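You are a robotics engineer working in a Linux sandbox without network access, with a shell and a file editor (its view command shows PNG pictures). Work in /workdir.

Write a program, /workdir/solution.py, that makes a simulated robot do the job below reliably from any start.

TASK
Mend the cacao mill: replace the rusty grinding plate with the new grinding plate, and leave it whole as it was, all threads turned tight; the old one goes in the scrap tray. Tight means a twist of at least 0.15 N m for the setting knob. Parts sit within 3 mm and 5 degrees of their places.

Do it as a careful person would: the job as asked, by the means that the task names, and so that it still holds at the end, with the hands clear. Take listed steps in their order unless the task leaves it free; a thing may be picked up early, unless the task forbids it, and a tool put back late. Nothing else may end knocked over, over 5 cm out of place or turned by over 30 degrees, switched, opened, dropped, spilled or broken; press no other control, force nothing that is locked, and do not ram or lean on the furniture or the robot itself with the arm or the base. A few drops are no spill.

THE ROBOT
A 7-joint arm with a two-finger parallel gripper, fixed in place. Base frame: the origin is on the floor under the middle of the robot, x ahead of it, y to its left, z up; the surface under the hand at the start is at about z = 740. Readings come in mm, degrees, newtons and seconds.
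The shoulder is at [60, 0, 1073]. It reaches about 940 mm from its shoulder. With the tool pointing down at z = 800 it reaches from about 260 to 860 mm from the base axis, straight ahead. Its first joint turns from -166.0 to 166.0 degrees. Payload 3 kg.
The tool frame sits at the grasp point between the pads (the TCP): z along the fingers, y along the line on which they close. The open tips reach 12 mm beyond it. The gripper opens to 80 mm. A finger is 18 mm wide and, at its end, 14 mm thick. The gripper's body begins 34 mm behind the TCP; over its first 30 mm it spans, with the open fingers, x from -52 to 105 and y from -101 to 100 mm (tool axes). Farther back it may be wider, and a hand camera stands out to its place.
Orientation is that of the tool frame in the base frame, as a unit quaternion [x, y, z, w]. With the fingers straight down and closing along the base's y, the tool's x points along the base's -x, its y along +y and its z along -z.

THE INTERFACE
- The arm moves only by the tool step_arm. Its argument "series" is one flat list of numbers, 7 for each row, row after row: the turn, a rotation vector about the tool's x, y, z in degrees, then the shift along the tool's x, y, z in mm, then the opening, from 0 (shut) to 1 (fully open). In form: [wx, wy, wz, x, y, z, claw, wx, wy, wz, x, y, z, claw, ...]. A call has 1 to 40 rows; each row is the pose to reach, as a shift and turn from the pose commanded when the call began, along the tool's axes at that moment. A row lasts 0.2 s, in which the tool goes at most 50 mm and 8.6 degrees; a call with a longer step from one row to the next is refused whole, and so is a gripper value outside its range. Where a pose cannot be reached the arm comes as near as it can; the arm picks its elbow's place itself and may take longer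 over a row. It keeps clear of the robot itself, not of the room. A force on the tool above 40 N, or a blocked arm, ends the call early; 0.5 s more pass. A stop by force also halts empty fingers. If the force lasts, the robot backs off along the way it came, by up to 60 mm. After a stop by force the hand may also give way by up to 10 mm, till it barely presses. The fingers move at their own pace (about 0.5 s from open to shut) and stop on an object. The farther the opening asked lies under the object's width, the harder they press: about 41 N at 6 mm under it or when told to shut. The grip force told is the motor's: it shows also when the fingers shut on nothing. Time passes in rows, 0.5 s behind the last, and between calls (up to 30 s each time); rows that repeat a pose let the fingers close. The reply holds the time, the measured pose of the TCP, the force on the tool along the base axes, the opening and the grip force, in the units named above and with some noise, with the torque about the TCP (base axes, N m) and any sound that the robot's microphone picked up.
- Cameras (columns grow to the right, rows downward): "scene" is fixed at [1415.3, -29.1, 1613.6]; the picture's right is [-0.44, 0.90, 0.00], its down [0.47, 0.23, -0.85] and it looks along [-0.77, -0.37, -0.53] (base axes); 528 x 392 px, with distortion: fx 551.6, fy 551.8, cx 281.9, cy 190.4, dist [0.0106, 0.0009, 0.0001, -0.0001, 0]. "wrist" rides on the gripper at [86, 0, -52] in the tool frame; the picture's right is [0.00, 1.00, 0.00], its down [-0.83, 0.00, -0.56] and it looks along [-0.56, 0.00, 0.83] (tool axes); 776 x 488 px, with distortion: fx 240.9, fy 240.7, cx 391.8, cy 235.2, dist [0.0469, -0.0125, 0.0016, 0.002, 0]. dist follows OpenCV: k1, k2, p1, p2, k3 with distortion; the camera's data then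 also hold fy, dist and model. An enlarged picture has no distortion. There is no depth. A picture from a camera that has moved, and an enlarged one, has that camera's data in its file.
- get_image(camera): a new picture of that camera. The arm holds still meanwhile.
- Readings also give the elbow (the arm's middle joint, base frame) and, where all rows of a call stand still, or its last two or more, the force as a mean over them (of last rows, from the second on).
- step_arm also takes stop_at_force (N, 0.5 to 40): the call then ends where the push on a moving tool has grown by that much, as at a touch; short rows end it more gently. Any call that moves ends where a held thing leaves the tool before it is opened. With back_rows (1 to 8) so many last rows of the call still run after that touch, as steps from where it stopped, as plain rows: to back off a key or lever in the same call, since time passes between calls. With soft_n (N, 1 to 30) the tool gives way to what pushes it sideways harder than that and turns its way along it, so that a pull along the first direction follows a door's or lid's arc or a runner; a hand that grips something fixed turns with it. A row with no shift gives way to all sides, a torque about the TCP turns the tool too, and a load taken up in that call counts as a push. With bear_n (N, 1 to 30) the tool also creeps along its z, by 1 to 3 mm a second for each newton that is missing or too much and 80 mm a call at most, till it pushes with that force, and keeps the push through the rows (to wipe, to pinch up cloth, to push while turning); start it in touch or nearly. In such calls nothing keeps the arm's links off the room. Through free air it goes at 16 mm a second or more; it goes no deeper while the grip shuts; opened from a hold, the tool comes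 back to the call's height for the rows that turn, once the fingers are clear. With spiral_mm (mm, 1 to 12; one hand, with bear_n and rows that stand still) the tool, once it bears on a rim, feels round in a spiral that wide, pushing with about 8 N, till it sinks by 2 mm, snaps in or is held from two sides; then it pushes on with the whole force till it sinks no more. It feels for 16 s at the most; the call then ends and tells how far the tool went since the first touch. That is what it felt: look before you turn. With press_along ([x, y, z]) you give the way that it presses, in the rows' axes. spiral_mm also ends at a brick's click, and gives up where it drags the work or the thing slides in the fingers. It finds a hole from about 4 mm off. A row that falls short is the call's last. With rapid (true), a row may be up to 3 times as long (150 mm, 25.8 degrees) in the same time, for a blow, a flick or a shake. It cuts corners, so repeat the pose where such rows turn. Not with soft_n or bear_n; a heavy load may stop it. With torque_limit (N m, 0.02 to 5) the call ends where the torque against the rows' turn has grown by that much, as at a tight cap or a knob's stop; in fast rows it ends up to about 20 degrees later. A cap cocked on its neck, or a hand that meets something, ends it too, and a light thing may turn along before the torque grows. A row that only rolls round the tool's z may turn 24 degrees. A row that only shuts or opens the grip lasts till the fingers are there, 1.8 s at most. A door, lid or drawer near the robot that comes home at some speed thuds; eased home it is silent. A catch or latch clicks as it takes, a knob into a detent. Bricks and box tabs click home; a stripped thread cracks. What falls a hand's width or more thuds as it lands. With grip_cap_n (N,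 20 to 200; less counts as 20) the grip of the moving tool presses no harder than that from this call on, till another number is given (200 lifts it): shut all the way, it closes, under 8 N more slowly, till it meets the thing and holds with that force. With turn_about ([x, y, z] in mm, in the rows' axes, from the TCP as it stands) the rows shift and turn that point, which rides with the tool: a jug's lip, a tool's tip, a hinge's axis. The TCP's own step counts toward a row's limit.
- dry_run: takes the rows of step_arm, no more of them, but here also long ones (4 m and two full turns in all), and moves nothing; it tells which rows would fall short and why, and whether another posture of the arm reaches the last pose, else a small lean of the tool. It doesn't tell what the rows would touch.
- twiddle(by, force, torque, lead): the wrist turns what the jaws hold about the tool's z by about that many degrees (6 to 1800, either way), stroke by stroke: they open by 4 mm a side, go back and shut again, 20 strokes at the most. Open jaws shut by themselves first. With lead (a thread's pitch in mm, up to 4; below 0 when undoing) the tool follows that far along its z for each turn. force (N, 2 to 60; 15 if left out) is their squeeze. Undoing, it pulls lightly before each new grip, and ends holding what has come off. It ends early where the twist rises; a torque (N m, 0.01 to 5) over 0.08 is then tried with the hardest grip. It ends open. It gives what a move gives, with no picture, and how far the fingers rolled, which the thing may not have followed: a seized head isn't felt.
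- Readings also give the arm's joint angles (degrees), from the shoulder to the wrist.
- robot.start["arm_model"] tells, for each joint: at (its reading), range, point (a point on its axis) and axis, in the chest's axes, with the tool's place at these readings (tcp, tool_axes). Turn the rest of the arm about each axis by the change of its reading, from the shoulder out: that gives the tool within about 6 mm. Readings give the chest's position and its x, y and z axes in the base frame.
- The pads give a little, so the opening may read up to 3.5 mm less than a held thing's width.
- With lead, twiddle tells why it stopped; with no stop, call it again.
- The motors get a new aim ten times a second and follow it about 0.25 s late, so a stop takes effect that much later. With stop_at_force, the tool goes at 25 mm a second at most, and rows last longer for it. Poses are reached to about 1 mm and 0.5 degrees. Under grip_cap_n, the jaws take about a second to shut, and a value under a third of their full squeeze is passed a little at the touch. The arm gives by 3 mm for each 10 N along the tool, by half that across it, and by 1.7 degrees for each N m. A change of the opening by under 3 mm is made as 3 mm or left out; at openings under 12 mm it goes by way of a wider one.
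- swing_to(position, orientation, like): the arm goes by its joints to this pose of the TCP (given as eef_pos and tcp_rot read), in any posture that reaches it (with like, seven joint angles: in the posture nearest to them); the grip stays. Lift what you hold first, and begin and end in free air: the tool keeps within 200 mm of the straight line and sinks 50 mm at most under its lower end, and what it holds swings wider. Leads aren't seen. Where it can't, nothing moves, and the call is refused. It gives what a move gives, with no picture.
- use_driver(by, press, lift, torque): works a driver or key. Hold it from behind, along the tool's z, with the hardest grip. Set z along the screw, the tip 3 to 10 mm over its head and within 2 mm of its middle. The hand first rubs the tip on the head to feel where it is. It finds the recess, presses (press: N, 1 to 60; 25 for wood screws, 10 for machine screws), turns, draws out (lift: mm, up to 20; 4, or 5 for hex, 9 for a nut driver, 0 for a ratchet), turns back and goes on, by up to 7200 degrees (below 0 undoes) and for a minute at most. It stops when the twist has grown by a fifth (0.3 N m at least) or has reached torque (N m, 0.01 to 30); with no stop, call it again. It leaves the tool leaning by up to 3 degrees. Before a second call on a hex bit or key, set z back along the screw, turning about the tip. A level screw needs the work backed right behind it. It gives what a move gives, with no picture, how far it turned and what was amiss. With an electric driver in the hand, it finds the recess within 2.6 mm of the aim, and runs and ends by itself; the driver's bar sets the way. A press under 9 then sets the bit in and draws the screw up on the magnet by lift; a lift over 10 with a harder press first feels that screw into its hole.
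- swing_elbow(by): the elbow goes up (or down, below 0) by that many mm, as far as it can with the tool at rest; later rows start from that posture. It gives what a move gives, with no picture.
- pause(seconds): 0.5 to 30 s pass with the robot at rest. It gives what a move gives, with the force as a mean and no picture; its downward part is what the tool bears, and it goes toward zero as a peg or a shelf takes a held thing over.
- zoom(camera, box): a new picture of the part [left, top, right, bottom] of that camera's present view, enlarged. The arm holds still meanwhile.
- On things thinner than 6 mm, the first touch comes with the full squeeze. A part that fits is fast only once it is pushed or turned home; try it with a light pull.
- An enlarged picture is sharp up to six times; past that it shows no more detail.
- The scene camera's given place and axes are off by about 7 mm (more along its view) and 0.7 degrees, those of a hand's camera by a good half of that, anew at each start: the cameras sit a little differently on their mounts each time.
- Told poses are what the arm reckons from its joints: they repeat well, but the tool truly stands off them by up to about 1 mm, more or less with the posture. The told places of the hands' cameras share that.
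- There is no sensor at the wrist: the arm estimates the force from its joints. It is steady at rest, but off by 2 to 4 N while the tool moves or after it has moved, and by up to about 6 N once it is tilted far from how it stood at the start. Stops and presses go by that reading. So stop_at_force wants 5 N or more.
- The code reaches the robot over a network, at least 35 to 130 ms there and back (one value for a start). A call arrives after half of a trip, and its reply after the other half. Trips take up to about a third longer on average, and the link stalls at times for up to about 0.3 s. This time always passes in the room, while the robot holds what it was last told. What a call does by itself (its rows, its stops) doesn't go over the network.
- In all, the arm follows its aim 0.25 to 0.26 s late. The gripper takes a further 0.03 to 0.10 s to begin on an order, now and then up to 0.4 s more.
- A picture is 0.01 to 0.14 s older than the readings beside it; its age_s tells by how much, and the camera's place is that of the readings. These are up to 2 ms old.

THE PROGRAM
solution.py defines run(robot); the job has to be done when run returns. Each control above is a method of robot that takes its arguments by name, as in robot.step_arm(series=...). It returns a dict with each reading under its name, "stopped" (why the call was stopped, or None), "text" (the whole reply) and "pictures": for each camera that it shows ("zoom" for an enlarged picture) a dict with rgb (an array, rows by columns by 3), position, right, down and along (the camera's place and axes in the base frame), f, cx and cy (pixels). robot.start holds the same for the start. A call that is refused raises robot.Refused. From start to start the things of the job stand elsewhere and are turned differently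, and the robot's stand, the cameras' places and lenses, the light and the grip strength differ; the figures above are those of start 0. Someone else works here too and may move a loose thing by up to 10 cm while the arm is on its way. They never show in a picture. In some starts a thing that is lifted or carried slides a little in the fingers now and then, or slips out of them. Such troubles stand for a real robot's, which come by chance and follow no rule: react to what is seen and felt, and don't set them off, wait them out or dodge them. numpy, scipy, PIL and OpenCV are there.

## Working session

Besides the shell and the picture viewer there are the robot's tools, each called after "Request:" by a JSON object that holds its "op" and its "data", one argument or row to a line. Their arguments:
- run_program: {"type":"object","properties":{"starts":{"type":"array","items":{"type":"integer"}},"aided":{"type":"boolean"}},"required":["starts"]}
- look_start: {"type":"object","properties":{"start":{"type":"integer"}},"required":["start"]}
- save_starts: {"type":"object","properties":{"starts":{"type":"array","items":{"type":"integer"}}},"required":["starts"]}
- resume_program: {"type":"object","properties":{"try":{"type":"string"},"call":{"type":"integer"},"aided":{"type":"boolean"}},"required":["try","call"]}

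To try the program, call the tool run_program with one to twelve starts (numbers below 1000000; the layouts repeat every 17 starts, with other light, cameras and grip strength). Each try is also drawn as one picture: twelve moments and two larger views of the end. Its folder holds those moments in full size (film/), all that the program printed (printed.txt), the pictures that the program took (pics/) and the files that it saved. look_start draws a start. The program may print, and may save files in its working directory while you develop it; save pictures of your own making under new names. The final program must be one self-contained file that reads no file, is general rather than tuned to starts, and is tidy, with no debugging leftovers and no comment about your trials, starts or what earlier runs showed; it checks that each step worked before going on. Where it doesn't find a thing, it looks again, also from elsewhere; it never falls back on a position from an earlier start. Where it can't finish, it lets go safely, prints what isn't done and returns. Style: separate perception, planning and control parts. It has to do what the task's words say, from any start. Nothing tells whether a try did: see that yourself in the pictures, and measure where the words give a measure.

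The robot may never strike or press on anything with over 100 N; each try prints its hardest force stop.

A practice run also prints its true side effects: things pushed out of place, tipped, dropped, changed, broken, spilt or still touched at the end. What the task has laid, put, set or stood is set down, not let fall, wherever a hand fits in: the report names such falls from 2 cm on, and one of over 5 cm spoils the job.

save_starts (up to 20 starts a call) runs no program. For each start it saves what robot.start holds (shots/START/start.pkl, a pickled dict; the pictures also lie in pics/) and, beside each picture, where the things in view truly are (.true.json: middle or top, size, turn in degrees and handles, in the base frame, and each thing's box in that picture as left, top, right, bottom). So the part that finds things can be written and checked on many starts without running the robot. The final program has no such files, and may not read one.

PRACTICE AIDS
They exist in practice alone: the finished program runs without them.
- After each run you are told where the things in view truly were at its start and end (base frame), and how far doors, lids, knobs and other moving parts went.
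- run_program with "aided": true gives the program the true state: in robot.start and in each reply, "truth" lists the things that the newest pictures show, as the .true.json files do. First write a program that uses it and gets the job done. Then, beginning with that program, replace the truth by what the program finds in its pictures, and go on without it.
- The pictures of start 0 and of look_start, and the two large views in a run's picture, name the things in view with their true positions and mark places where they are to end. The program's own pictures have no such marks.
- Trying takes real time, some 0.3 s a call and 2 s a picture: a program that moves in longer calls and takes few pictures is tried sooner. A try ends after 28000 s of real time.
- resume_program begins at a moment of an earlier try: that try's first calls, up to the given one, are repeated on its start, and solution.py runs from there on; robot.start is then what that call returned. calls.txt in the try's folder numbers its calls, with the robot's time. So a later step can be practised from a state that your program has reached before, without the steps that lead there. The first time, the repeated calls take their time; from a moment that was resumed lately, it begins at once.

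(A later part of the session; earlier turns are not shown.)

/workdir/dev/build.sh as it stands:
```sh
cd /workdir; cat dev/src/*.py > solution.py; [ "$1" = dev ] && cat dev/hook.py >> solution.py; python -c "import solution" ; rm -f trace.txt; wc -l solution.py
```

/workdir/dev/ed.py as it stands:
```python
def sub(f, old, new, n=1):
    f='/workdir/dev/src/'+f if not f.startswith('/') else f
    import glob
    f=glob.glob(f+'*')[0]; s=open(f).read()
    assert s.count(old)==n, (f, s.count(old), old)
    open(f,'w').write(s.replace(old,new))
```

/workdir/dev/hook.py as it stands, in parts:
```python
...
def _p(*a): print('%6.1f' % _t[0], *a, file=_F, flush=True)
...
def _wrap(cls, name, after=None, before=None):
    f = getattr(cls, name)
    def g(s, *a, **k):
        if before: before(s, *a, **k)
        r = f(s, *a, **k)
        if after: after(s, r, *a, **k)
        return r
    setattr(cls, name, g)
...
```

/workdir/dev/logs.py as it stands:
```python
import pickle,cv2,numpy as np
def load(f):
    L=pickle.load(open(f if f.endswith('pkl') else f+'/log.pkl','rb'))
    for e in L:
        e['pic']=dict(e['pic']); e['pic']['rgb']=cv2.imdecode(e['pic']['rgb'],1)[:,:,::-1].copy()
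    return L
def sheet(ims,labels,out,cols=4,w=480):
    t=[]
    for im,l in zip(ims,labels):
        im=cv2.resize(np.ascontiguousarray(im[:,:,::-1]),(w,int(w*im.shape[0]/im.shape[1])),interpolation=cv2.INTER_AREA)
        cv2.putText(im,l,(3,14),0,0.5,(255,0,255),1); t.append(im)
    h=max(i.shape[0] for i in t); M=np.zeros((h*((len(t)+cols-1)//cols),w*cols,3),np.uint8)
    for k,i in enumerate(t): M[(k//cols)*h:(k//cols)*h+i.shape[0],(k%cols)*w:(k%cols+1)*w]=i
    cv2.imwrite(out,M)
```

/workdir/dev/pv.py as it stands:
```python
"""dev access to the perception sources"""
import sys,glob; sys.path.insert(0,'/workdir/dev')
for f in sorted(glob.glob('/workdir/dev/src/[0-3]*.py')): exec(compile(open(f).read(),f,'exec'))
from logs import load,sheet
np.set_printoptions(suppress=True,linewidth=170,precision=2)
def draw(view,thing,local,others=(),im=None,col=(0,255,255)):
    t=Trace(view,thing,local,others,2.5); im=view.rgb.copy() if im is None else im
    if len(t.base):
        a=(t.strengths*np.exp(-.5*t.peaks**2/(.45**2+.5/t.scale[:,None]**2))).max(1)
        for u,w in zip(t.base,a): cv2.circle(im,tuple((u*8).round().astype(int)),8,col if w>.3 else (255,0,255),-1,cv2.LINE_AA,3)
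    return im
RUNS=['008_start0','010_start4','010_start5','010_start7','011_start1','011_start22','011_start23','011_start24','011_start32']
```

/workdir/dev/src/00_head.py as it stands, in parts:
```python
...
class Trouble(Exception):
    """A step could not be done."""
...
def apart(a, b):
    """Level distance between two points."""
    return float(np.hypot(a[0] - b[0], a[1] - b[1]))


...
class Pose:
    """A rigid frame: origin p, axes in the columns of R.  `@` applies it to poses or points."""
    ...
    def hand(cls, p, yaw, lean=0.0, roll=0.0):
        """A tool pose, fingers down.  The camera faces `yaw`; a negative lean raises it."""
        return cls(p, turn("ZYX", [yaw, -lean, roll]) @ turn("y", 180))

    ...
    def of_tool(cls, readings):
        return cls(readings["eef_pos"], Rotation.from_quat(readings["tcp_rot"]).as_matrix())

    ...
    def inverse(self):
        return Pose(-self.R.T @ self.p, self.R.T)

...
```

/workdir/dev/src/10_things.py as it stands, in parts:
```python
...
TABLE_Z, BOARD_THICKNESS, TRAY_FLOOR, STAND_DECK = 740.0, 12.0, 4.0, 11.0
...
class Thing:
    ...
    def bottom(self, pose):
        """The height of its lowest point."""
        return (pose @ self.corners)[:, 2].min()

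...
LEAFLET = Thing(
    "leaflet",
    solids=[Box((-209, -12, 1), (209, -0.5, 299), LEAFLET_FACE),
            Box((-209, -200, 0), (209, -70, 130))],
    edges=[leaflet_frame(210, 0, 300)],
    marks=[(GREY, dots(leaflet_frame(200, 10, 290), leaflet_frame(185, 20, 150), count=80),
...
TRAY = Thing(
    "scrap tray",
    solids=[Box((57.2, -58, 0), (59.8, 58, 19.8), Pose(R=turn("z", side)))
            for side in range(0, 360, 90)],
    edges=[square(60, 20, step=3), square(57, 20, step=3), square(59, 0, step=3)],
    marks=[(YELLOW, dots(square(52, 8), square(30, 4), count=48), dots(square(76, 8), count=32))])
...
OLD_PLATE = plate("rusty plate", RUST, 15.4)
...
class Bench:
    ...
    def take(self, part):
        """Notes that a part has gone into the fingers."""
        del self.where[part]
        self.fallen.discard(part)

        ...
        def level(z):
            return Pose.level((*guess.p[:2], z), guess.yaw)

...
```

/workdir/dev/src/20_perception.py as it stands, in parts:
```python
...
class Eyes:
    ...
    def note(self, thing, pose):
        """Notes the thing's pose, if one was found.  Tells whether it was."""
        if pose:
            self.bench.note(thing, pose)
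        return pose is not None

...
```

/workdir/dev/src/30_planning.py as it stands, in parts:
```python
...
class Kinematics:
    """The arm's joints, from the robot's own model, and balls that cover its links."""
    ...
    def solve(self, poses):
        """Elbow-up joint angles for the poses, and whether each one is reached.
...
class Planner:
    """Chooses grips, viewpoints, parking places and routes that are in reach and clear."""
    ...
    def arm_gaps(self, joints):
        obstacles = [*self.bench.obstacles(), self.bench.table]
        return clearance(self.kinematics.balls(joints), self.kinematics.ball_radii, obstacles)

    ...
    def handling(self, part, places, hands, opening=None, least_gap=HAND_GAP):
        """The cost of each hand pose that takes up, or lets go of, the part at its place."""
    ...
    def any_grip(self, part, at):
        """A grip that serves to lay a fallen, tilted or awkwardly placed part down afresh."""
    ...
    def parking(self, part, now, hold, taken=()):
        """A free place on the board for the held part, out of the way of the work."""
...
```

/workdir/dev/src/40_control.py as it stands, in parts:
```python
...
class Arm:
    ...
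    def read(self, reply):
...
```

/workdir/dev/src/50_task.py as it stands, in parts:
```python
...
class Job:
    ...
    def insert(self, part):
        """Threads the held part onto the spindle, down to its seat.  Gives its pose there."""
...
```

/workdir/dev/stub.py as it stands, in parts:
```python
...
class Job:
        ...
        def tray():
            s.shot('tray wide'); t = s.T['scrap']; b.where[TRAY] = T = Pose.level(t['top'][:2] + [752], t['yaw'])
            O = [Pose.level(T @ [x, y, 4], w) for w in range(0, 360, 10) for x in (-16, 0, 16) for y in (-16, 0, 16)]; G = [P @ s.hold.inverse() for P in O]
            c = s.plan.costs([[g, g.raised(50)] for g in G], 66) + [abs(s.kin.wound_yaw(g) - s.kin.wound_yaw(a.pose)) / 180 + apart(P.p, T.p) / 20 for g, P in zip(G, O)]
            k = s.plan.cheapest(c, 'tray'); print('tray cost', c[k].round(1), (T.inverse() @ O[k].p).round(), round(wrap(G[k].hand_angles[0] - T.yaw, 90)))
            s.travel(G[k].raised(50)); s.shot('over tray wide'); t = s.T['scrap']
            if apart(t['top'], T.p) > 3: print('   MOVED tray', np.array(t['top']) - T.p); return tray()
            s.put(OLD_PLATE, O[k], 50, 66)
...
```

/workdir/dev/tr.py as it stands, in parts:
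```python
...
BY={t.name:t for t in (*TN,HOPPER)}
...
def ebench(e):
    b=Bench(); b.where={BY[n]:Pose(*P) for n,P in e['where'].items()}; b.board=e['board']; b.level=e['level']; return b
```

```bash
cd /workdir; cat > /tmp/tp.py <<'E'
import sys; sys.path.insert(0,'/workdir/dev')
from tr import *
BY[LEAFLET.name]=LEAFLET
np.set_printoptions(suppress=True,precision=0,linewidth=200)
seen=set()
for d in sorted(glob.glob('/workdir/runs/054*')+glob.glob('/workdir/runs/061*'),key=lambda d:int(d.split('start')[1])%17):
    lay=int(d.split('start')[1])%17
    if lay in seen: continue
    seen.add(lay)
    st,rec=pickle.load(open(d+'/rec.pkl','rb')); L=pickle.load(open(d+'/log.pkl','rb')); K=Kinematics(st)
    e=[e for e in L if e['held'] and e['held'][0]=='rusty plate'][0]; b=ebench(e); pl=Planner(K,b); tray=b.where[TRAY]
    out=[]
    for lean in (30,15,0,-10,-20,-30,-42):
        hold=Pose.hand((0,0,17),0,lean).inverse()
        places=[Pose.level(tray@(x,y,TRAY_FLOOR),yaw) for yaw in range(0,360,10) for x in (-16,0,16) for y in (-16,0,16)]
        hands=[p@hold.inverse() for p in places]; c=pl.handling(OLD_PLATE,places,hands,66); k=c.argmin()
        g=pl.arm_gaps(K.solve([hands[k]])[0])[0]
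        out.append('%3d: %5.1f n%3d g%3d'%(lean,c[k],np.isfinite(c).sum(),g))
    print(lay,'%4.0f'%apart(tray.p,K.shoulder),' | '.join(out))
E
python /tmp/tp.py
```

```text
0  503  30:   2.2 n 62 g 75 |  15:   1.6 n 89 g 92 |   0:   2.2 n 94 g105 | -10:   1.4 n 96 g 97 | -20:   1.7 n 99 g 87 | -30:   2.1 n 88 g 75 | -42:   4.0 n 18 g 70
1  849  30:   3.6 n 13 g 37 |  15:   4.4 n  5 g 31 |   0:   inf n  0 g -9 | -10:   inf n  0 g -7 | -20:   2.7 n 10 g 48 | -30:   3.6 n 15 g 37 | -42:  15.2 n  1 g 28
2  769  30:   1.9 n 43 g 75 |  15:   1.3 n 64 g 93 |   0:   1.1 n 87 g105 | -10:   1.3 n 69 g 97 | -20:   1.5 n 51 g 87 | -30:   1.9 n 51 g 74 | -42:   4.7 n  9 g 59
3  509  30:   2.0 n 56 g 75 |  15:   1.5 n 81 g 93 |   0:   1.9 n 85 g105 | -10:   1.3 n 89 g 98 | -20:   1.5 n 91 g 87 | -30:   1.8 n 87 g 75 | -42:   4.4 n 18 g 59
4  675  30:   2.3 n 67 g 71 |  15:   1.4 n 90 g 92 |   0:   1.2 n 94 g105 | -10:   1.3 n 95 g 97 | -20:   1.5 n 99 g 87 | -30:   1.9 n 92 g 69 | -42:   4.3 n 13 g 70
5  561  30:   2.2 n 74 g 75 |  15:   1.6 n 89 g 92 |   0:   1.4 n 94 g105 | -10:   1.4 n 96 g 97 | -20:   1.6 n 99 g 87 | -30:   2.1 n102 g 74 | -42:   4.0 n 22 g 69
6  790  30:   1.9 n 29 g 75 |  15:   1.4 n 47 g 78 |   0:   2.0 n 72 g 61 | -10:   1.3 n 42 g 63 | -20:   1.5 n 38 g 83 | -30:   1.9 n 41 g 75 | -42:   5.2 n  9 g 62
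7  711  30:   2.0 n 64 g 75 |  15:   1.3 n 84 g 93 |   0:   1.1 n 89 g105 | -10:   1.3 n 88 g 97 | -20:   1.5 n 91 g 87 | -30:   1.9 n 79 g 75 | -42:   4.5 n 14 g 70
8  498  30:   1.9 n 59 g 75 |  15:   1.4 n 81 g 92 |   0:   2.2 n 88 g105 | -10:   1.3 n 91 g 97 | -20:   1.5 n 93 g 87 | -30:   1.8 n 92 g 75 | -42:   4.4 n 18 g 66
9  510  30:   2.0 n 52 g 75 |  15:   1.5 n 81 g 93 |   0:   1.9 n 85 g105 | -10:   1.3 n 89 g 97 | -20:   1.5 n 91 g 87 | -30:   1.8 n 87 g 75 | -42:   4.4 n 18 g 60
10  715  30:   2.0 n 38 g 75 |  15:   1.4 n 87 g 93 |   0:   1.1 n 88 g103 | -10:   1.3 n 88 g 85 | -20:   1.5 n 91 g 87 | -30:   2.0 n 67 g 75 | -42:   4.6 n 12 g 70
11  563  30:   2.2 n 68 g 75 |  15:   1.6 n 87 g 92 |   0:   1.4 n 95 g105 | -10:   1.4 n 96 g 97 | -20:   1.6 n 99 g 87 | -30:   2.1 n102 g 75 | -42:   4.0 n 23 g 62
12  514  30:   2.0 n 57 g 75 |  15:   1.4 n 79 g 92 |   0:   1.8 n 85 g105 | -10:   1.3 n 91 g 97 | -20:   1.5 n 91 g 87 | -30:   1.8 n 88 g 74 | -42:   4.4 n 18 g 58
13  681  30:   2.1 n 69 g 71 |  15:   1.5 n 90 g 92 |   0:   1.3 n 94 g105 | -10:   1.4 n 94 g 97 | -20:   1.6 n 99 g 87 | -30:   2.1 n 93 g 71 | -42:   4.2 n 11 g 70
14  478  30:   2.0 n 59 g 75 |  15:   1.6 n 81 g 93 |   0:   2.6 n 86 g105 | -10:   1.3 n 88 g 97 | -20:   1.5 n 91 g 87 | -30:   1.8 n 81 g 75 | -42:   4.4 n 17 g 69
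15  559  30:   2.2 n 71 g 74 |  15:   1.6 n 87 g 92 |   0:   1.4 n 95 g105 | -10:   1.4 n 96 g 97 | -20:   1.6 n 99 g 87 | -30:   2.0 n102 g 74 | -42:   4.0 n 23 g 69
16  548  30:   2.0 n 71 g 75 |  15:   1.4 n 82 g 93 |   0:   1.4 n 85 g105 | -10:   1.3 n 88 g 97 | -20:   1.5 n 91 g 87 | -30:   1.8 n101 g 75 | -42:   4.4 n 18 g 69
```

```bash
cd /workdir; cp -r dev/src dev/src_061; cat dev/ed.py; cat > /tmp/e1.py <<'E'
import sys; sys.path.insert(0,'/workdir/dev')
from ed import sub
sub('10','''FULL_OPENING = 80.0
''','''FULL_OPENING = 80.0
TRAY_OPENING = 66.0     # frees a plate, yet fits between the tray's walls
''')
sub('50','''    TRAY_OPENING = 66.0     # frees a plate, yet fits between the tray's walls
''','')
sub('50','''self.planner.tray_place(OLD_PLATE, arm.pose, arm.hold, self.TRAY_OPENING)''','''self.planner.tray_place(arm.pose, arm.hold)''')
sub('50','''tray.p), self.TRAY_OPENING)''','''tray.p), TRAY_OPENING)''')
sub('50','''max(arm.opening, self.TRAY_OPENING)''','''max(arm.opening, TRAY_OPENING)''')
sub('50','''raise Trouble("the tray is out of reach with this grip")''','''raise Trouble("the rusty plate needs a new grip to reach the tray")''')
sub('30','''balls = [(3, elbow + side * hinge, 62) for side in (-40, 40)]''','''balls = [(3, elbow + side * hinge, 62) for side in (-65, 0, 65)]''')
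sub('30','''    LEANS = (-45, 30)       # how far the hand may lean when it sets a part down
''','''    LEANS = (-45, 30)       # how far the hand may lean when it sets a part down
    AWKWARD = 12.0          # the cost from which a plate is better laid down and taken afresh
''')
sub('30','''
        # A plate that lies awkwardly is better laid down afresh first.
        limit = 12 if part''','''        limit = self.AWKWARD if part''')
sub('30','''        floor, hands, costs = part.bottom(at), [], []
''','''        floor, hands, costs = part.bottom(at), [], []

        @functools.cache
        def leaning(lean):
            """The cost of a lean; the rusty plate has to reach the tray with it."""
            hold, cost = Pose.hand((0, 0, height), 0, lean).inverse(), math.hypot(1, lean / 10)
            return cost + (min(self.tray_places(hold)[1].min(), 30) if part is OLD_PLATE else 0)

''')
sub('30','''costs.append(cost + short + math.hypot(1, lean / 10) + abs(roll) / 3)''','''costs.append(cost + short + leaning(lean) + abs(roll) / 3)''')
sub('30','''    def tray_place(self, part, now, hold, opening):
        """The best place in the tray for the held part; or None."""
''','''    def tray_places(self, hold):
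        """Places for the rusty plate in the tray, with their costs for this hold on it."""
''')
sub('30','''        costs = self.handling(part, places, hands, opening) + self.effort(hands, now)
        costs += [apart(place.p, tray.p) / 20 for place in places]
        return places[int(costs.argmin())] if np.isfinite(costs).any() else None
''','''        costs = self.handling(OLD_PLATE, places, hands, TRAY_OPENING)
        return places, costs + [apart(place.p, tray.p) / 20 for place in places]

    def tray_place(self, now, hold):
        """The best place in the tray for the held rusty plate; or None."""
        places, costs = self.tray_places(hold)
        costs += self.effort([place @ hold.inverse() for place in places], now)
        return places[int(costs.argmin())] if costs.min() < self.AWKWARD else None
''')
sub('30','''    def effort(self, poses, others):''','''    def elbow_sags(self, joints, pose):
        """Whether the arm has come near something that it would clear better with its elbow up."""
        gap, planned = self.arm_gaps(np.vstack([joints, self.kinematics.solve([pose])[0]]))
        return gap < min(90, planned - 8)

    def effort(self, poses, others):''')
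sub('40','''    def jaws(self, opening):''','''    def raise_elbow(self):
        with contextlib.suppress(self.robot.Refused):
            self.read(self.robot.swing_elbow(by=60))

    def jaws(self, opening):''')
sub('50','''or 'it fell short'})")
''','''or 'it fell short'})")
        if self.planner.elbow_sags(arm.joints, goal):
            arm.raise_elbow()
''')
E
python /tmp/e1.py; awk 'length>100' dev/src/*.py; cat dev/pv.py | head -20; cat >> dev/hook.py <<'E'
_wrap(Arm, 'raise_elbow', lambda s, r: _p('  ELBOW up', s.pose.p, s.joints.round(), s.stopped, 'gap %d' % _job[0].planner.arm_gaps(s.joints[None])[0]), lambda s: _p('  ELBOW from', s.pose.p, s.joints.round(), 'gap %d' % _job[0].planner.arm_gaps(s.joints[None])[0]))
E
sh dev/build.sh dev
```

```text
def sub(f, old, new, n=1):
    f='/workdir/dev/src/'+f if not f.startswith('/') else f
    import glob
    f=glob.glob(f+'*')[0]; s=open(f).read()
    assert s.count(old)==n, (f, s.count(old), old)
    open(f,'w').write(s.replace(old,new))
"""dev access to the perception sources"""
import sys,glob; sys.path.insert(0,'/workdir/dev')
for f in sorted(glob.glob('/workdir/dev/src/[0-3]*.py')): exec(compile(open(f).read(),f,'exec'))
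from logs import load,sheet
np.set_printoptions(suppress=True,linewidth=170,precision=2)
def draw(view,thing,local,others=(),im=None,col=(0,255,255)):
    t=Trace(view,thing,local,others,2.5); im=view.rgb.copy() if im is None else im
    if len(t.base):
        a=(t.strengths*np.exp(-.5*t.peaks**2/(.45**2+.5/t.scale[:,None]**2))).max(1)
        for u,w in zip(t.base,a): cv2.circle(im,tuple((u*8).round().astype(int)),8,col if w>.3 else (255,0,255),-1,cv2.LINE_AA,3)
    return im
RUNS=['008_start0','010_start4','010_start5','010_start7','011_start1','011_start22','011_start23','011_start24','011_start32']
2299 solution.py
```

```bash
cd /workdir; cat > /tmp/tp2.py <<'E'
import sys,time; sys.path.insert(0,'/workdir/dev')
from tr import *
from multiprocessing import Pool
BY[LEAFLET.name]=LEAFLET
np.set_printoptions(suppress=True,precision=0,linewidth=200)
def one(d):
    lay=int(d.split('start')[1])%17
    st,rec=pickle.load(open(d+'/rec.pkl','rb')); L=pickle.load(open(d+'/log.pkl','rb')); K=Kinematics(st)
    e=[e for e in L if e['held'] and e['held'][0]=='rusty plate'][0]; b=ebench(e); pl=Planner(K,b)
    now=Pose(e['p'],e['R']); hold=Pose(*e['held'][1:]); out='%d %s'%(lay,d[-3:])
    def info(place,hold):
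        if place is None: return 'NONE'
        h=place@hold.inverse(); return '%s gap %d'%(h.hand_angles,pl.arm_gaps(K.solve([h])[0])[0])
    out+=' direct '+info(pl.tray_place(now,hold),hold)
    try:
        p=pl.parking(OLD_PLATE,now,hold); out+=' park %s '%p.p+info(p,hold); b.note(OLD_PLATE,p)
        t=time.time(); g=pl.any_grip(OLD_PLATE,p); out+=' regrip %s %.1fs'%(g.hand_angles,time.time()-t); b.take(OLD_PLATE); hold=g.inverse()@p
        out+=' tray '+info(pl.tray_place(g,hold),hold)
    except Trouble as t: out+=' '+str(t)
    n=0
    for e in L[6:]:
        pass
    # sags
    b=ebench(L[-1]); b.where={LEAFLET:b.where[LEAFLET]}; pl=Planner(K,b)
    R=[r for n,k,r in rec if n=='step_arm' and len(k['series'])>7*7 and 'stop_at_force' not in k]
    out+=' sags %s'%[int(r['t']) for r in R if pl.elbow_sags(np.array(r['joint angles']),Pose.of_tool(r))]
    return out
D=sorted(glob.glob('/workdir/runs/054*')+glob.glob('/workdir/runs/061*'),key=lambda d:int(d.split('start')[1])%17)
for o in Pool(4).imap(one,D): print(o)
E
OMP_NUM_THREADS=1 python /tmp/tp2.py
```

```text
0 425 direct [ -5. -42.   0.] gap 40 park [ 765. -428.  753.] [ 90. -42.   0.] gap 50 regrip [120. -15.  -0.] 6.7s tray [-45. -15.  -0.] gap 91 sags []
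1 426 direct NONE park [825. 235. 752.] [136. -42.  -0.] gap 47 regrip [136. -20.   0.] 6.8s tray [-160.  -20.    0.] gap 46 sags [36, 454]
2 410 direct [110. -42.  -0.] gap 58 park [325. 508. 752.] [105. -42.  -0.] gap 72 regrip [-15.   0.   0.] 6.9s tray [0. 0. 0.] gap 103 sags []
2 427 direct [-110.  -42.    0.] gap 66 park [325. 509. 753.] [ 45. -42.   0.] gap 62 regrip [-15.   0.   0.] 6.8s tray [ 0.  0. -0.] gap 103 sags []
3 411 direct [ 40. -42.  -0.] gap 59 park [474.  33. 752.] [105. -42.  -0.] gap 72 regrip [-30. -10.   0.] 6.3s tray [ -5. -10.  -0.] gap 95 sags []
3 428 direct [ 40. -42.  -0.] gap 59 park [473.  32. 752.] [105. -42.  -0.] gap 72 regrip [-30. -10.   0.] 6.6s tray [ -5. -10.   0.] gap 95 sags []
4 412 direct [ 90. -42.  -0.] gap 39 park [674. 214. 751.] [105. -42.  -0.] gap 72 regrip [180.   0.   0.] 6.6s tray [125.   0.  -0.] gap 103 sags []
4 429 direct [100. -42.   0.] gap 58 park [674. 213. 752.] [105. -42.   0.] gap 72 regrip [-0.  0.  0.] 6.6s tray [35.  0.  0.] gap 103 sags []
5 413 direct [ 85. -42.   0.] gap 40 park [538. 514. 752.] [165. -42.   0.] gap 34 regrip [60.  0. -0.] 6.3s tray [50.  0. -0.] gap 103 sags []
5 430 direct [ 85. -42.   0.] gap 41 park [538. 515. 752.] [165. -42.   0.] gap 35 regrip [60.  0.  0.] 6.4s tray [50.  0.  0.] gap 103 sags []
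6 414 direct [160. -42.  -0.] gap 56 park [420. 589. 752.] [-180.  -42.   -0.] gap 72 regrip [75.  5.  0.] 6.4s tray [85.  5. -0.] gap 52 sags [401]
6 431 direct [160. -42.   0.] gap 53 park [817. 329. 752.] [-180.  -42.    0.] gap 20 regrip [45. 20. -0.] 6.4s tray [85. 20. -0.] gap 83 sags [24, 26, 403]
7 415 direct [130. -42.  -0.] gap 59 park [506. 382. 752.] [135. -42.  -0.] gap 72 regrip [-30.   0.   0.] 6.3s tray [-5.  0.  0.] gap 103 sags []
7 432 direct [130. -42.   0.] gap 59 park [504. 379. 752.] [135. -42.   0.] gap 72 regrip [165.   0.   0.] 6.3s tray [180.   0.   0.] gap 103 sags []
8 416 direct [130. -42.  -0.] gap 59 park [168. 472. 751.] [135. -42.  -0.] gap 38 regrip [105. -10.   0.] 6.5s tray [ 90. -10.   0.] gap 95 sags []
8 433 direct [130. -42.   0.] gap 59 park [150. 453. 752.] [135. -42.   0.] gap 48 regrip [105. -10.   0.] 6.3s tray [ 90. -10.   0.] gap 95 sags []
9 417 direct [ 50. -42.  -0.] gap 62 park [673.  52. 753.] [105. -42.  -0.] gap 51 regrip [15. -5.  0.] 6.4s tray [-0. -5. -0.] gap 100 sags []
10 418 direct [-95. -42.  -0.] gap 70 park [595.  26. 752.] [ 60. -42.  -0.] gap 62 regrip [-0. -5.  0.] 6.3s tray [-45.  -5.   0.] gap 100 sags []
11 419 direct [ 25. -42.  -0.] gap 41 park [ 486. -306.  753.] [ 29. -42.  -0.] gap 44 regrip [-76.  -5.   0.] 6.5s tray [-50.  -5.  -0.] gap 99 sags []
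12 420 direct [135. -42.   0.] gap 62 park [-130.  804.  753.] [-135.  -42.    0.] gap 39 regrip [-105.  -20.    0.] 6.6s tray [175. -20.  -0.] gap 85 sags []
13 421 direct [-155.  -42.   -0.] gap 70 park [ 625. -327.  753.] [ 46. -42.  -0.] gap 71 regrip [121.   0.   0.] 6.4s tray [80.  0.  0.] gap 103 sags []
14 422 direct [ 45. -42.  -0.] gap 62 park [658. -21. 752.] [ 90. -42.  -0.] gap 42 regrip [15. -5.  0.] 6.3s tray [-0. -5. -0.] gap 100 sags []
15 423 direct [ -5. -42.   0.] gap 59 park [ 504. -307.  752.] [ 29. -42.   0.] gap 62 regrip [29. -5.  0.] 6.2s tray [45. -5. -0.] gap 99 sags []
16 424 direct [ 40. -42.  -0.] gap 58 park [709.  18. 752.] [105. -42.  -0.] gap 41 regrip [15. -5. -0.] 5.7s tray [-0. -5. -0.] gap 100 sags []
```

Request:
{"op": "run_program", "data": {
  "starts": [443,460,477,448,465,434,435,436,437,438,439,440],
  "aided": true
}}

```text
start 443: the program ran to its end; ended at 931 s after 450 calls; force stops 0; side effects: none; picture: runs/062_start443/film.png
truly, at the start (base frame, mm): grinding plate middle [638.0, 185.0, 755.0], turned -44.0 degrees; mill runner middle [783.0, 95.0, 851.0], turned 90.0 degrees; copper hopper middle [783.0, 95.0, 850.0], turned 90.0 degrees; mill crank middle [783.0, 135.0, 898.0], turned 90.0 degrees; setting knob middle [783.0, 95.0, 905.0], turned 90.0 degrees; rusty grinding plate middle [783.0, 95.0, 806.0], turned 90.0 degrees; scrap top [823.0, 375.0, 756.0], turned 90.0 degrees
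truly, at the end (base frame, mm): grinding plate middle [783.0, 95.0, 806.0], turned -90.0 degrees; mill runner middle [783.0, 95.0, 851.0], turned 92.0 degrees; copper hopper middle [783.0, 95.0, 850.0], turned 92.0 degrees; mill crank middle [783.0, 134.0, 899.0], turned 90.0 degrees; setting knob middle [783.0, 95.0, 904.0], turned 75.0 degrees; rusty grinding plate middle [808.0, 376.0, 764.0], turned -160.0 degrees; scrap top [823.0, 375.0, 756.0], turned 90.0 degrees; cacao mill stand middle [783.0, 95.0, 830.0], turned 90.0 degrees; cacao mill work board middle [823.0, 95.0, 746.0], turned 90.0 degrees; leaflet middle [469.0, 210.0, 873.0], turned 91.0 degrees
Done: find the mill, the tray and the new plate
Done: unscrew the setting knob
Done: take off the crank
Done: take off the runner and hopper
Setback: the rusty plate needs a new grip to reach the tray
Done: put the rusty plate in the scrap tray
Done: fit the new plate
Done: fit the runner and hopper
Done: fit the crank
Done: screw the setting knob tight
Done: see that the rusty plate is still in the tray

start 460: the program ran to its end; ended at 499 s after 219 calls; force stops 0; side effects: none; picture: runs/062_start460/film.png
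truly, at the start (base frame, mm): grinding plate middle [638.0, 185.0, 755.0], turned -44.0 degrees; mill runner middle [783.0, 95.0, 851.0], turned 90.0 degrees; copper hopper middle [783.0, 95.0, 850.0], turned 90.0 degrees; mill crank middle [783.0, 135.0, 898.0], turned 90.0 degrees; setting knob middle [783.0, 95.0, 905.0], turned 90.0 degrees; rusty grinding plate middle [783.0, 95.0, 806.0], turned 90.0 degrees; scrap top [823.0, 375.0, 756.0], turned 90.0 degrees; leaflet middle [469.0, 210.0, 873.0], turned 91.0 degrees
truly, at the end (base frame, mm): grinding plate middle [637.0, 185.0, 755.0], turned -44.0 degrees; mill runner middle [721.0, -245.0, 789.0], turned 90.0 degrees; copper hopper middle [721.0, -245.0, 788.0], turned 90.0 degrees; mill crank middle [781.0, -106.0, 775.0], turned 90.0 degrees; rusty grinding plate middle [895.0, 260.0, 760.0], turned 125.0 degrees; scrap top [823.0, 375.0, 756.0], turned 90.0 degrees; scrap tray middle [823.0, 375.0, 762.0], turned 90.0 degrees; cacao mill stand middle [783.0, 95.0, 830.0], turned 90.0 degrees; cacao mill work board middle [823.0, 95.0, 746.0], turned 90.0 degrees; leaflet middle [469.0, 210.0, 873.0], turned 91.0 degrees; folded white t-shirt middle [839.0, 665.0, 750.0], turned 89.0 degrees; folded teal t-shirt middle [837.0, 668.0, 771.0], turned 91.0 degrees
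Done: find the mill, the tray and the new plate
Done: unscrew the setting knob
Done: take off the crank
Done: take off the runner and hopper
Setback: the rusty plate needs a new grip to reach the tray
Setback: no clear way to take the rusty plate
Setback: no clear way to take the rusty plate
Setback: no clear way to take the rusty plate
Setback: no clear way to take the rusty plate
Setback: no clear way to take the rusty plate
Setback: no clear way to take the rusty plate
Setback: no clear way to take the rusty plate
Stopped: too many setbacks
Not done: put the rusty plate in the scrap tray; fit the new plate; fit the runner and hopper; fit the crank; screw the setting knob tight; see that the rusty plate is still in the tray

start 477: the program ran to its end; ended at 890 s after 418 calls; force stops 0; side effects: none; picture: runs/062_start477/film.png
truly, at the start (base frame, mm): grinding plate middle [638.0, 185.0, 755.0], turned -44.0 degrees; mill runner middle [783.0, 95.0, 851.0], turned 90.0 degrees; copper hopper middle [783.0, 95.0, 850.0], turned 90.0 degrees; mill crank middle [783.0, 135.0, 898.0], turned 90.0 degrees; setting knob middle [783.0, 95.0, 905.0], turned 90.0 degrees; rusty grinding plate middle [783.0, 95.0, 806.0], turned 90.0 degrees; scrap top [823.0, 375.0, 756.0], turned 90.0 degrees; leaflet middle [469.0, 210.0, 873.0], turned 91.0 degrees
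truly, at the end (base frame, mm): grinding plate middle [782.0, 96.0, 806.0], turned -90.0 degrees; mill runner middle [783.0, 96.0, 851.0], turned 91.0 degrees; copper hopper middle [782.0, 96.0, 850.0], turned 91.0 degrees; mill crank middle [783.0, 135.0, 899.0], turned 89.0 degrees; setting knob middle [783.0, 95.0, 904.0], turned 80.0 degrees; rusty grinding plate middle [807.0, 375.0, 764.0], turned -160.0 degrees; scrap top [823.0, 375.0, 756.0], turned 90.0 degrees; cacao mill stand middle [783.0, 95.0, 830.0], turned 90.0 degrees; cacao mill work board middle [823.0, 95.0, 746.0], turned 90.0 degrees; leaflet middle [469.0, 210.0, 873.0], turned 91.0 degrees
Done: find the mill, the tray and the new plate
Done: unscrew the setting knob
Done: take off the crank
Done: take off the runner and hopper
Setback: the rusty plate needs a new grip to reach the tray
Done: put the rusty plate in the scrap tray
Done: fit the new plate
Done: fit the runner and hopper
Done: fit the crank
Done: screw the setting knob tight
Done: see that the rusty plate is still in the tray

start 448: the program ran to its end; ended at 784 s after 366 calls; force stops 0; side effects: none; picture: runs/062_start448/film.png
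truly, at the start (base frame, mm): grinding plate middle [462.0, 527.0, 760.0], turned -168.0 degrees; mill runner middle [699.0, 409.0, 851.0], turned 135.0 degrees; copper hopper middle [699.0, 409.0, 850.0], turned 135.0 degrees; mill crank middle [670.0, 437.0, 898.0], turned 135.0 degrees; setting knob middle [699.0, 409.0, 905.0], turned 135.0 degrees; rusty grinding plate middle [699.0, 409.0, 806.0], turned 135.0 degrees; scrap top [529.0, 635.0, 756.0], turned 135.0 degrees; leaflet middle [479.0, 147.0, 873.0], turned 143.0 degrees
truly, at the end (base frame, mm): grinding plate middle [699.0, 409.0, 806.0], turned -45.0 degrees; mill runner middle [699.0, 410.0, 851.0], turned 136.0 degrees; copper hopper middle [699.0, 409.0, 850.0], turned 137.0 degrees; mill crank middle [671.0, 437.0, 899.0], turned 135.0 degrees; setting knob middle [699.0, 409.0, 904.0], turned -44.0 degrees; rusty grinding plate middle [519.0, 646.0, 764.0], turned 160.0 degrees; scrap top [529.0, 635.0, 756.0], turned 135.0 degrees; cacao mill stand middle [699.0, 409.0, 830.0], turned 135.0 degrees; cacao mill work board middle [727.0, 437.0, 746.0], turned 135.0 degrees; leaflet middle [479.0, 147.0, 873.0], turned 143.0 degrees; scrap tray middle [529.0, 635.0, 762.0], turned 135.0 degrees
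Done: find the mill, the tray and the new plate
Done: unscrew the setting knob
Done: take off the crank
Done: take off the runner and hopper
Done: put the rusty plate in the scrap tray
Done: fit the new plate
Done: fit the runner and hopper
Done: fit the crank
Done: screw the setting knob tight
Done: see that the rusty plate is still in the tray

start 465: the program ran to its end; ended at 818 s after 392 calls; force stops 0; side effects: none; picture: runs/062_start465/film.png
truly, at the start (base frame, mm): grinding plate middle [462.0, 527.0, 760.0], turned -168.0 degrees; mill runner middle [699.0, 409.0, 851.0], turned 135.0 degrees; copper hopper middle [699.0, 409.0, 850.0], turned 135.0 degrees; mill crank middle [670.0, 437.0, 898.0], turned 135.0 degrees; setting knob middle [699.0, 409.0, 905.0], turned 135.0 degrees; rusty grinding plate middle [699.0, 409.0, 806.0], turned 135.0 degrees; scrap top [529.0, 635.0, 756.0], turned 135.0 degrees; yellow t-shirt middle [169.0, 665.0, 768.0], its own corners (two of the hem, then the upper outer ends) [[227.0, 697.0, 742.0], [145.0, 738.0, 742.0], [104.0, 736.0, 741.0], [258.0, 638.0, 741.0]], the middle of its top edge [84.0, 610.0, 742.0], 20% lying open
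truly, at the end (base frame, mm): grinding plate middle [699.0, 408.0, 806.0], turned 135.0 degrees; mill runner middle [698.0, 408.0, 851.0], turned 137.0 degrees; copper hopper middle [698.0, 408.0, 850.0], turned 137.0 degrees; mill crank middle [670.0, 436.0, 899.0], turned 135.0 degrees; setting knob middle [699.0, 408.0, 904.0], turned -54.0 degrees; rusty grinding plate middle [518.0, 646.0, 764.0], turned 160.0 degrees; scrap top [529.0, 635.0, 756.0], turned 135.0 degrees; cacao mill stand middle [699.0, 408.0, 830.0], turned 135.0 degrees; cacao mill work board middle [727.0, 437.0, 746.0], turned 135.0 degrees; leaflet middle [479.0, 147.0, 873.0], turned 143.0 degrees; scrap tray middle [529.0, 635.0, 762.0], turned 135.0 degrees
Done: find the mill, the tray and the new plate
Done: unscrew the setting knob
Done: take off the crank
Done: take off the runner and hopper
Done: put the rusty plate in the scrap tray
Done: fit the new plate
Done: fit the runner and hopper
Done: fit the crank
Done: screw the setting knob tight
Done: see that the rusty plate is still in the tray

start 434: the program ran to its end; ended at 801 s after 371 calls; force stops 0; side effects: none; picture: runs/062_start434/film.png
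truly, at the start (base frame, mm): grinding plate middle [687.0, -93.0, 760.0], turned 46.0 degrees; mill runner middle [793.0, 133.0, 851.0], turned -135.0 degrees; copper hopper middle [793.0, 133.0, 850.0], turned -135.0 degrees; mill crank middle [765.0, 105.0, 898.0], turned -135.0 degrees; setting knob middle [793.0, 133.0, 905.0], turned -135.0 degrees; rusty grinding plate middle [793.0, 133.0, 806.0], turned -135.0 degrees; scrap top [567.0, -37.0, 756.0], turned -135.0 degrees
truly, at the end (base frame, mm): grinding plate middle [794.0, 133.0, 806.0], turned 45.0 degrees; mill runner middle [793.0, 133.0, 851.0], turned -133.0 degrees; copper hopper middle [794.0, 134.0, 850.0], turned -134.0 degrees; mill crank middle [765.0, 106.0, 899.0], turned -135.0 degrees; setting knob middle [793.0, 133.0, 904.0], turned -114.0 degrees; rusty grinding plate middle [579.0, -25.0, 764.0], turned 170.0 degrees; scrap top [567.0, -37.0, 756.0], turned -135.0 degrees; cacao mill stand middle [793.0, 133.0, 830.0], turned -135.0 degrees; cacao mill work board middle [765.0, 161.0, 746.0], turned -135.0 degrees; leaflet middle [998.0, -9.0, 873.0], turned -137.0 degrees
Done: find the mill, the tray and the new plate
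Done: unscrew the setting knob
Done: take off the crank
Done: take off the runner and hopper
Done: put the rusty plate in the scrap tray
Done: fit the new plate
Done: fit the runner and hopper
Done: fit the crank
Done: screw the setting knob tight
Done: see that the rusty plate is still in the tray

start 435: the program ran to its end; ended at 806 s after 379 calls; force stops 0; side effects: none; picture: runs/062_start435/film.png
truly, at the start (base frame, mm): grinding plate middle [650.0, 174.0, 760.0], turned 161.0 degrees; mill runner middle [717.0, 305.0, 851.0], turned -90.0 degrees; copper hopper middle [717.0, 305.0, 850.0], turned -90.0 degrees; mill crank middle [717.0, 265.0, 898.0], turned -90.0 degrees; setting knob middle [717.0, 305.0, 905.0], turned -90.0 degrees; rusty grinding plate middle [717.0, 305.0, 806.0], turned -90.0 degrees; scrap top [764.0, 140.0, 756.0], turned 86.0 degrees
truly, at the end (base frame, mm): grinding plate middle [717.0, 305.0, 806.0], turned -180.0 degrees; mill runner middle [716.0, 304.0, 851.0], turned -88.0 degrees; copper hopper middle [718.0, 305.0, 850.0], turned -88.0 degrees; mill crank middle [717.0, 265.0, 899.0], turned -90.0 degrees; setting knob middle [717.0, 305.0, 904.0], turned 94.0 degrees; rusty grinding plate middle [762.0, 124.0, 764.0], turned 70.0 degrees; scrap top [764.0, 140.0, 756.0], turned 86.0 degrees; cacao mill stand middle [717.0, 305.0, 830.0], turned -90.0 degrees; cacao mill work board middle [677.0, 305.0, 746.0], turned -90.0 degrees; scrap tray middle [764.0, 140.0, 762.0], turned 86.0 degrees
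Done: find the mill, the tray and the new plate
Done: unscrew the setting knob
Done: take off the crank
Done: take off the runner and hopper
Done: put the rusty plate in the scrap tray
Done: fit the new plate
Done: fit the runner and hopper
Done: fit the crank
Done: screw the setting knob tight
Done: see that the rusty plate is still in the tray

start 436: the program ran to its end; ended at 815 s after 377 calls; force stops 0; side effects: none; picture: runs/062_start436/film.png
truly, at the start (base frame, mm): grinding plate middle [469.0, -568.0, 760.0], turned -136.0 degrees; mill runner middle [705.0, -467.0, 851.0], turned 180.0 degrees; copper hopper middle [705.0, -467.0, 850.0], turned 180.0 degrees; mill crank middle [665.0, -467.0, 898.0], turned -180.0 degrees; setting knob middle [705.0, -467.0, 905.0], turned -180.0 degrees; rusty grinding plate middle [705.0, -467.0, 806.0], turned 180.0 degrees; scrap top [425.0, -427.0, 756.0], turned -180.0 degrees; folded teal t-shirt middle [132.0, -413.0, 771.0], turned -179.0 degrees; folded white t-shirt middle [135.0, -411.0, 750.0], turned 179.0 degrees
truly, at the end (base frame, mm): grinding plate middle [705.0, -467.0, 806.0], turned -91.0 degrees; mill runner middle [705.0, -466.0, 851.0], turned -179.0 degrees; copper hopper middle [704.0, -466.0, 850.0], turned -179.0 degrees; mill crank middle [666.0, -466.0, 899.0], turned 179.0 degrees; setting knob middle [705.0, -467.0, 904.0], turned 161.0 degrees; rusty grinding plate middle [441.0, -429.0, 764.0], turned 110.0 degrees; scrap top [425.0, -427.0, 756.0], turned 180.0 degrees; cacao mill stand middle [705.0, -467.0, 830.0], turned -180.0 degrees; cacao mill work board middle [705.0, -427.0, 746.0], turned 180.0 degrees; scrap tray middle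 [425.0, -427.0, 762.0], turned 180.0 degrees; leaflet middle [702.0, -780.0, 873.0], turned 168.0 degrees
Done: find the mill, the tray and the new plate
Done: unscrew the setting knob
Done: take off the crank
Done: take off the runner and hopper
Done: put the rusty plate in the scrap tray
Done: fit the new plate
Done: fit the runner and hopper
Done: fit the crank
Done: screw the setting knob tight
Done: see that the rusty plate is still in the tray

start 437: the program ran to its end; ended at 879 s after 387 calls; force stops 0; side effects: none; picture: runs/062_start437/film.png
truly, at the start (base frame, mm): grinding plate middle [136.0, 629.0, 760.0], turned 111.0 degrees; mill runner middle [8.0, 723.0, 851.0], turned -45.0 degrees; copper hopper middle [8.0, 723.0, 850.0], turned -45.0 degrees; mill crank middle [37.0, 694.0, 898.0], turned -45.0 degrees; setting knob middle [8.0, 723.0, 905.0], turned -45.0 degrees; rusty grinding plate middle [8.0, 723.0, 806.0], turned -45.0 degrees; scrap top [178.0, 496.0, 756.0], turned -45.0 degrees; cacao mill work board middle [-20.0, 694.0, 746.0], turned -45.0 degrees; cacao mill stand middle [8.0, 723.0, 830.0], turned -45.0 degrees; scrap tray middle [178.0, 496.0, 762.0], turned -45.0 degrees
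truly, at the end (base frame, mm): grinding plate middle [8.0, 722.0, 806.0], turned 134.0 degrees; mill runner middle [9.0, 722.0, 851.0], turned -43.0 degrees; copper hopper middle [8.0, 722.0, 850.0], turned -44.0 degrees; mill crank middle [36.0, 695.0, 899.0], turned -46.0 degrees; setting knob middle [8.0, 722.0, 904.0], turned -27.0 degrees; rusty grinding plate middle [166.0, 506.0, 764.0], turned -90.0 degrees; scrap top [178.0, 496.0, 756.0], turned -45.0 degrees; cacao mill stand middle [8.0, 722.0, 830.0], turned -45.0 degrees; cacao mill work board middle [-20.0, 694.0, 746.0], turned -45.0 degrees
Done: find the mill, the tray and the new plate
Done: unscrew the setting knob
Done: take off the crank
Done: take off the runner and hopper
Done: put the rusty plate in the scrap tray
Done: fit the new plate
Done: fit the runner and hopper
Done: fit the crank
Done: screw the setting knob tight
Done: see that the rusty plate is still in the tray

start 438: the program ran to its end; ended at 848 s after 411 calls; force stops 0; side effects: none; picture: runs/062_start438/film.png
truly, at the start (base frame, mm): grinding plate middle [438.0, -428.0, 760.0], turned -122.0 degrees; mill runner middle [605.0, -467.0, 851.0], turned -180.0 degrees; copper hopper middle [605.0, -467.0, 850.0], turned -180.0 degrees; mill crank middle [565.0, -467.0, 898.0], turned -180.0 degrees; setting knob middle [605.0, -467.0, 905.0], turned -180.0 degrees; rusty grinding plate middle [605.0, -467.0, 806.0], turned -180.0 degrees; scrap top [415.0, -580.0, 756.0], turned -151.0 degrees
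truly, at the end (base frame, mm): grinding plate middle [605.0, -467.0, 806.0], turned -90.0 degrees; mill runner middle [605.0, -467.0, 851.0], turned -178.0 degrees; copper hopper middle [605.0, -467.0, 850.0], turned -178.0 degrees; mill crank middle [566.0, -467.0, 899.0], turned 180.0 degrees; setting knob middle [605.0, -467.0, 904.0], turned -149.0 degrees; rusty grinding plate middle [429.0, -572.0, 764.0], turned -170.0 degrees; scrap top [415.0, -580.0, 756.0], turned -151.0 degrees; cacao mill stand middle [605.0, -467.0, 830.0], turned 180.0 degrees; cacao mill work board middle [605.0, -427.0, 746.0], turned -180.0 degrees; scrap tray middle [415.0, -580.0, 762.0], turned -151.0 degrees
Done: find the mill, the tray and the new plate
Done: unscrew the setting knob
Done: take off the crank
Done: take off the runner and hopper
Done: put the rusty plate in the scrap tray
Done: fit the new plate
Done: fit the runner and hopper
Done: fit the crank
Done: screw the setting knob tight
Done: see that the rusty plate is still in the tray

start 439: the program ran to its end; ended at 819 s after 391 calls; force stops 0; side effects: none; picture: runs/062_start439/film.png
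truly, at the start (base frame, mm): grinding plate middle [766.0, -83.0, 757.0], turned 50.0 degrees; mill runner middle [758.0, 98.0, 851.0], turned -135.0 degrees; copper hopper middle [758.0, 98.0, 850.0], turned -135.0 degrees; mill crank middle [730.0, 69.0, 898.0], turned -135.0 degrees; setting knob middle [758.0, 98.0, 905.0], turned -135.0 degrees; rusty grinding plate middle [758.0, 98.0, 806.0], turned -135.0 degrees; scrap top [532.0, -72.0, 756.0], turned -135.0 degrees
truly, at the end (base frame, mm): grinding plate middle [759.0, 98.0, 806.0], turned 45.0 degrees; mill runner middle [759.0, 98.0, 851.0], turned -134.0 degrees; copper hopper middle [759.0, 98.0, 850.0], turned -134.0 degrees; mill crank middle [731.0, 70.0, 899.0], turned -136.0 degrees; setting knob middle [758.0, 98.0, 904.0], turned -110.0 degrees; rusty grinding plate middle [544.0, -62.0, 764.0], turned 180.0 degrees; scrap top [532.0, -72.0, 756.0], turned -135.0 degrees; cacao mill stand middle [758.0, 98.0, 830.0], turned -135.0 degrees; cacao mill work board middle [730.0, 126.0, 746.0], turned -135.0 degrees; leaflet middle [884.0, -184.0, 873.0], turned -131.0 degrees
Done: find the mill, the tray and the new plate
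Done: unscrew the setting knob
Done: take off the crank
Done: take off the runner and hopper
Done: put the rusty plate in the scrap tray
Done: fit the new plate
Done: fit the runner and hopper
Done: fit the crank
Done: screw the setting knob tight
Done: see that the rusty plate is still in the tray

start 440: the program ran to its end; ended at 824 s after 381 calls; force stops 0; side effects: none; picture: runs/062_start440/film.png
truly, at the start (base frame, mm): grinding plate middle [570.0, -486.0, 760.0], turned 84.0 degrees; mill runner middle [705.0, -467.0, 851.0], turned -180.0 degrees; copper hopper middle [705.0, -467.0, 850.0], turned -180.0 degrees; mill crank middle [665.0, -467.0, 898.0], turned -180.0 degrees; setting knob middle [705.0, -467.0, 905.0], turned -180.0 degrees; rusty grinding plate middle [705.0, -467.0, 806.0], turned -180.0 degrees; scrap top [425.0, -427.0, 756.0], turned -180.0 degrees
truly, at the end (base frame, mm): grinding plate middle [705.0, -466.0, 806.0], turned 90.0 degrees; mill runner middle [705.0, -466.0, 851.0], turned -179.0 degrees; copper hopper middle [705.0, -466.0, 850.0], turned -179.0 degrees; mill crank middle [666.0, -465.0, 899.0], turned 179.0 degrees; setting knob middle [704.0, -467.0, 904.0], turned 150.0 degrees; rusty grinding plate middle [425.0, -443.0, 764.0], turned 20.0 degrees; scrap top [425.0, -427.0, 756.0], turned -180.0 degrees; cacao mill stand middle [704.0, -467.0, 830.0], turned 180.0 degrees; cacao mill work board middle [705.0, -427.0, 746.0], turned -180.0 degrees; leaflet middle [652.0, -743.0, 873.0], turned 175.0 degrees; scrap tray middle [425.0, -427.0, 762.0], turned -180.0 degrees
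Done: find the mill, the tray and the new plate
Done: unscrew the setting knob
Done: take off the crank
Done: take off the runner and hopper
Done: put the rusty plate in the scrap tray
Done: fit the new plate
Done: fit the runner and hopper
Done: fit the crank
Done: screw the setting knob tight
Done: see that the rusty plate is still in the tray
```

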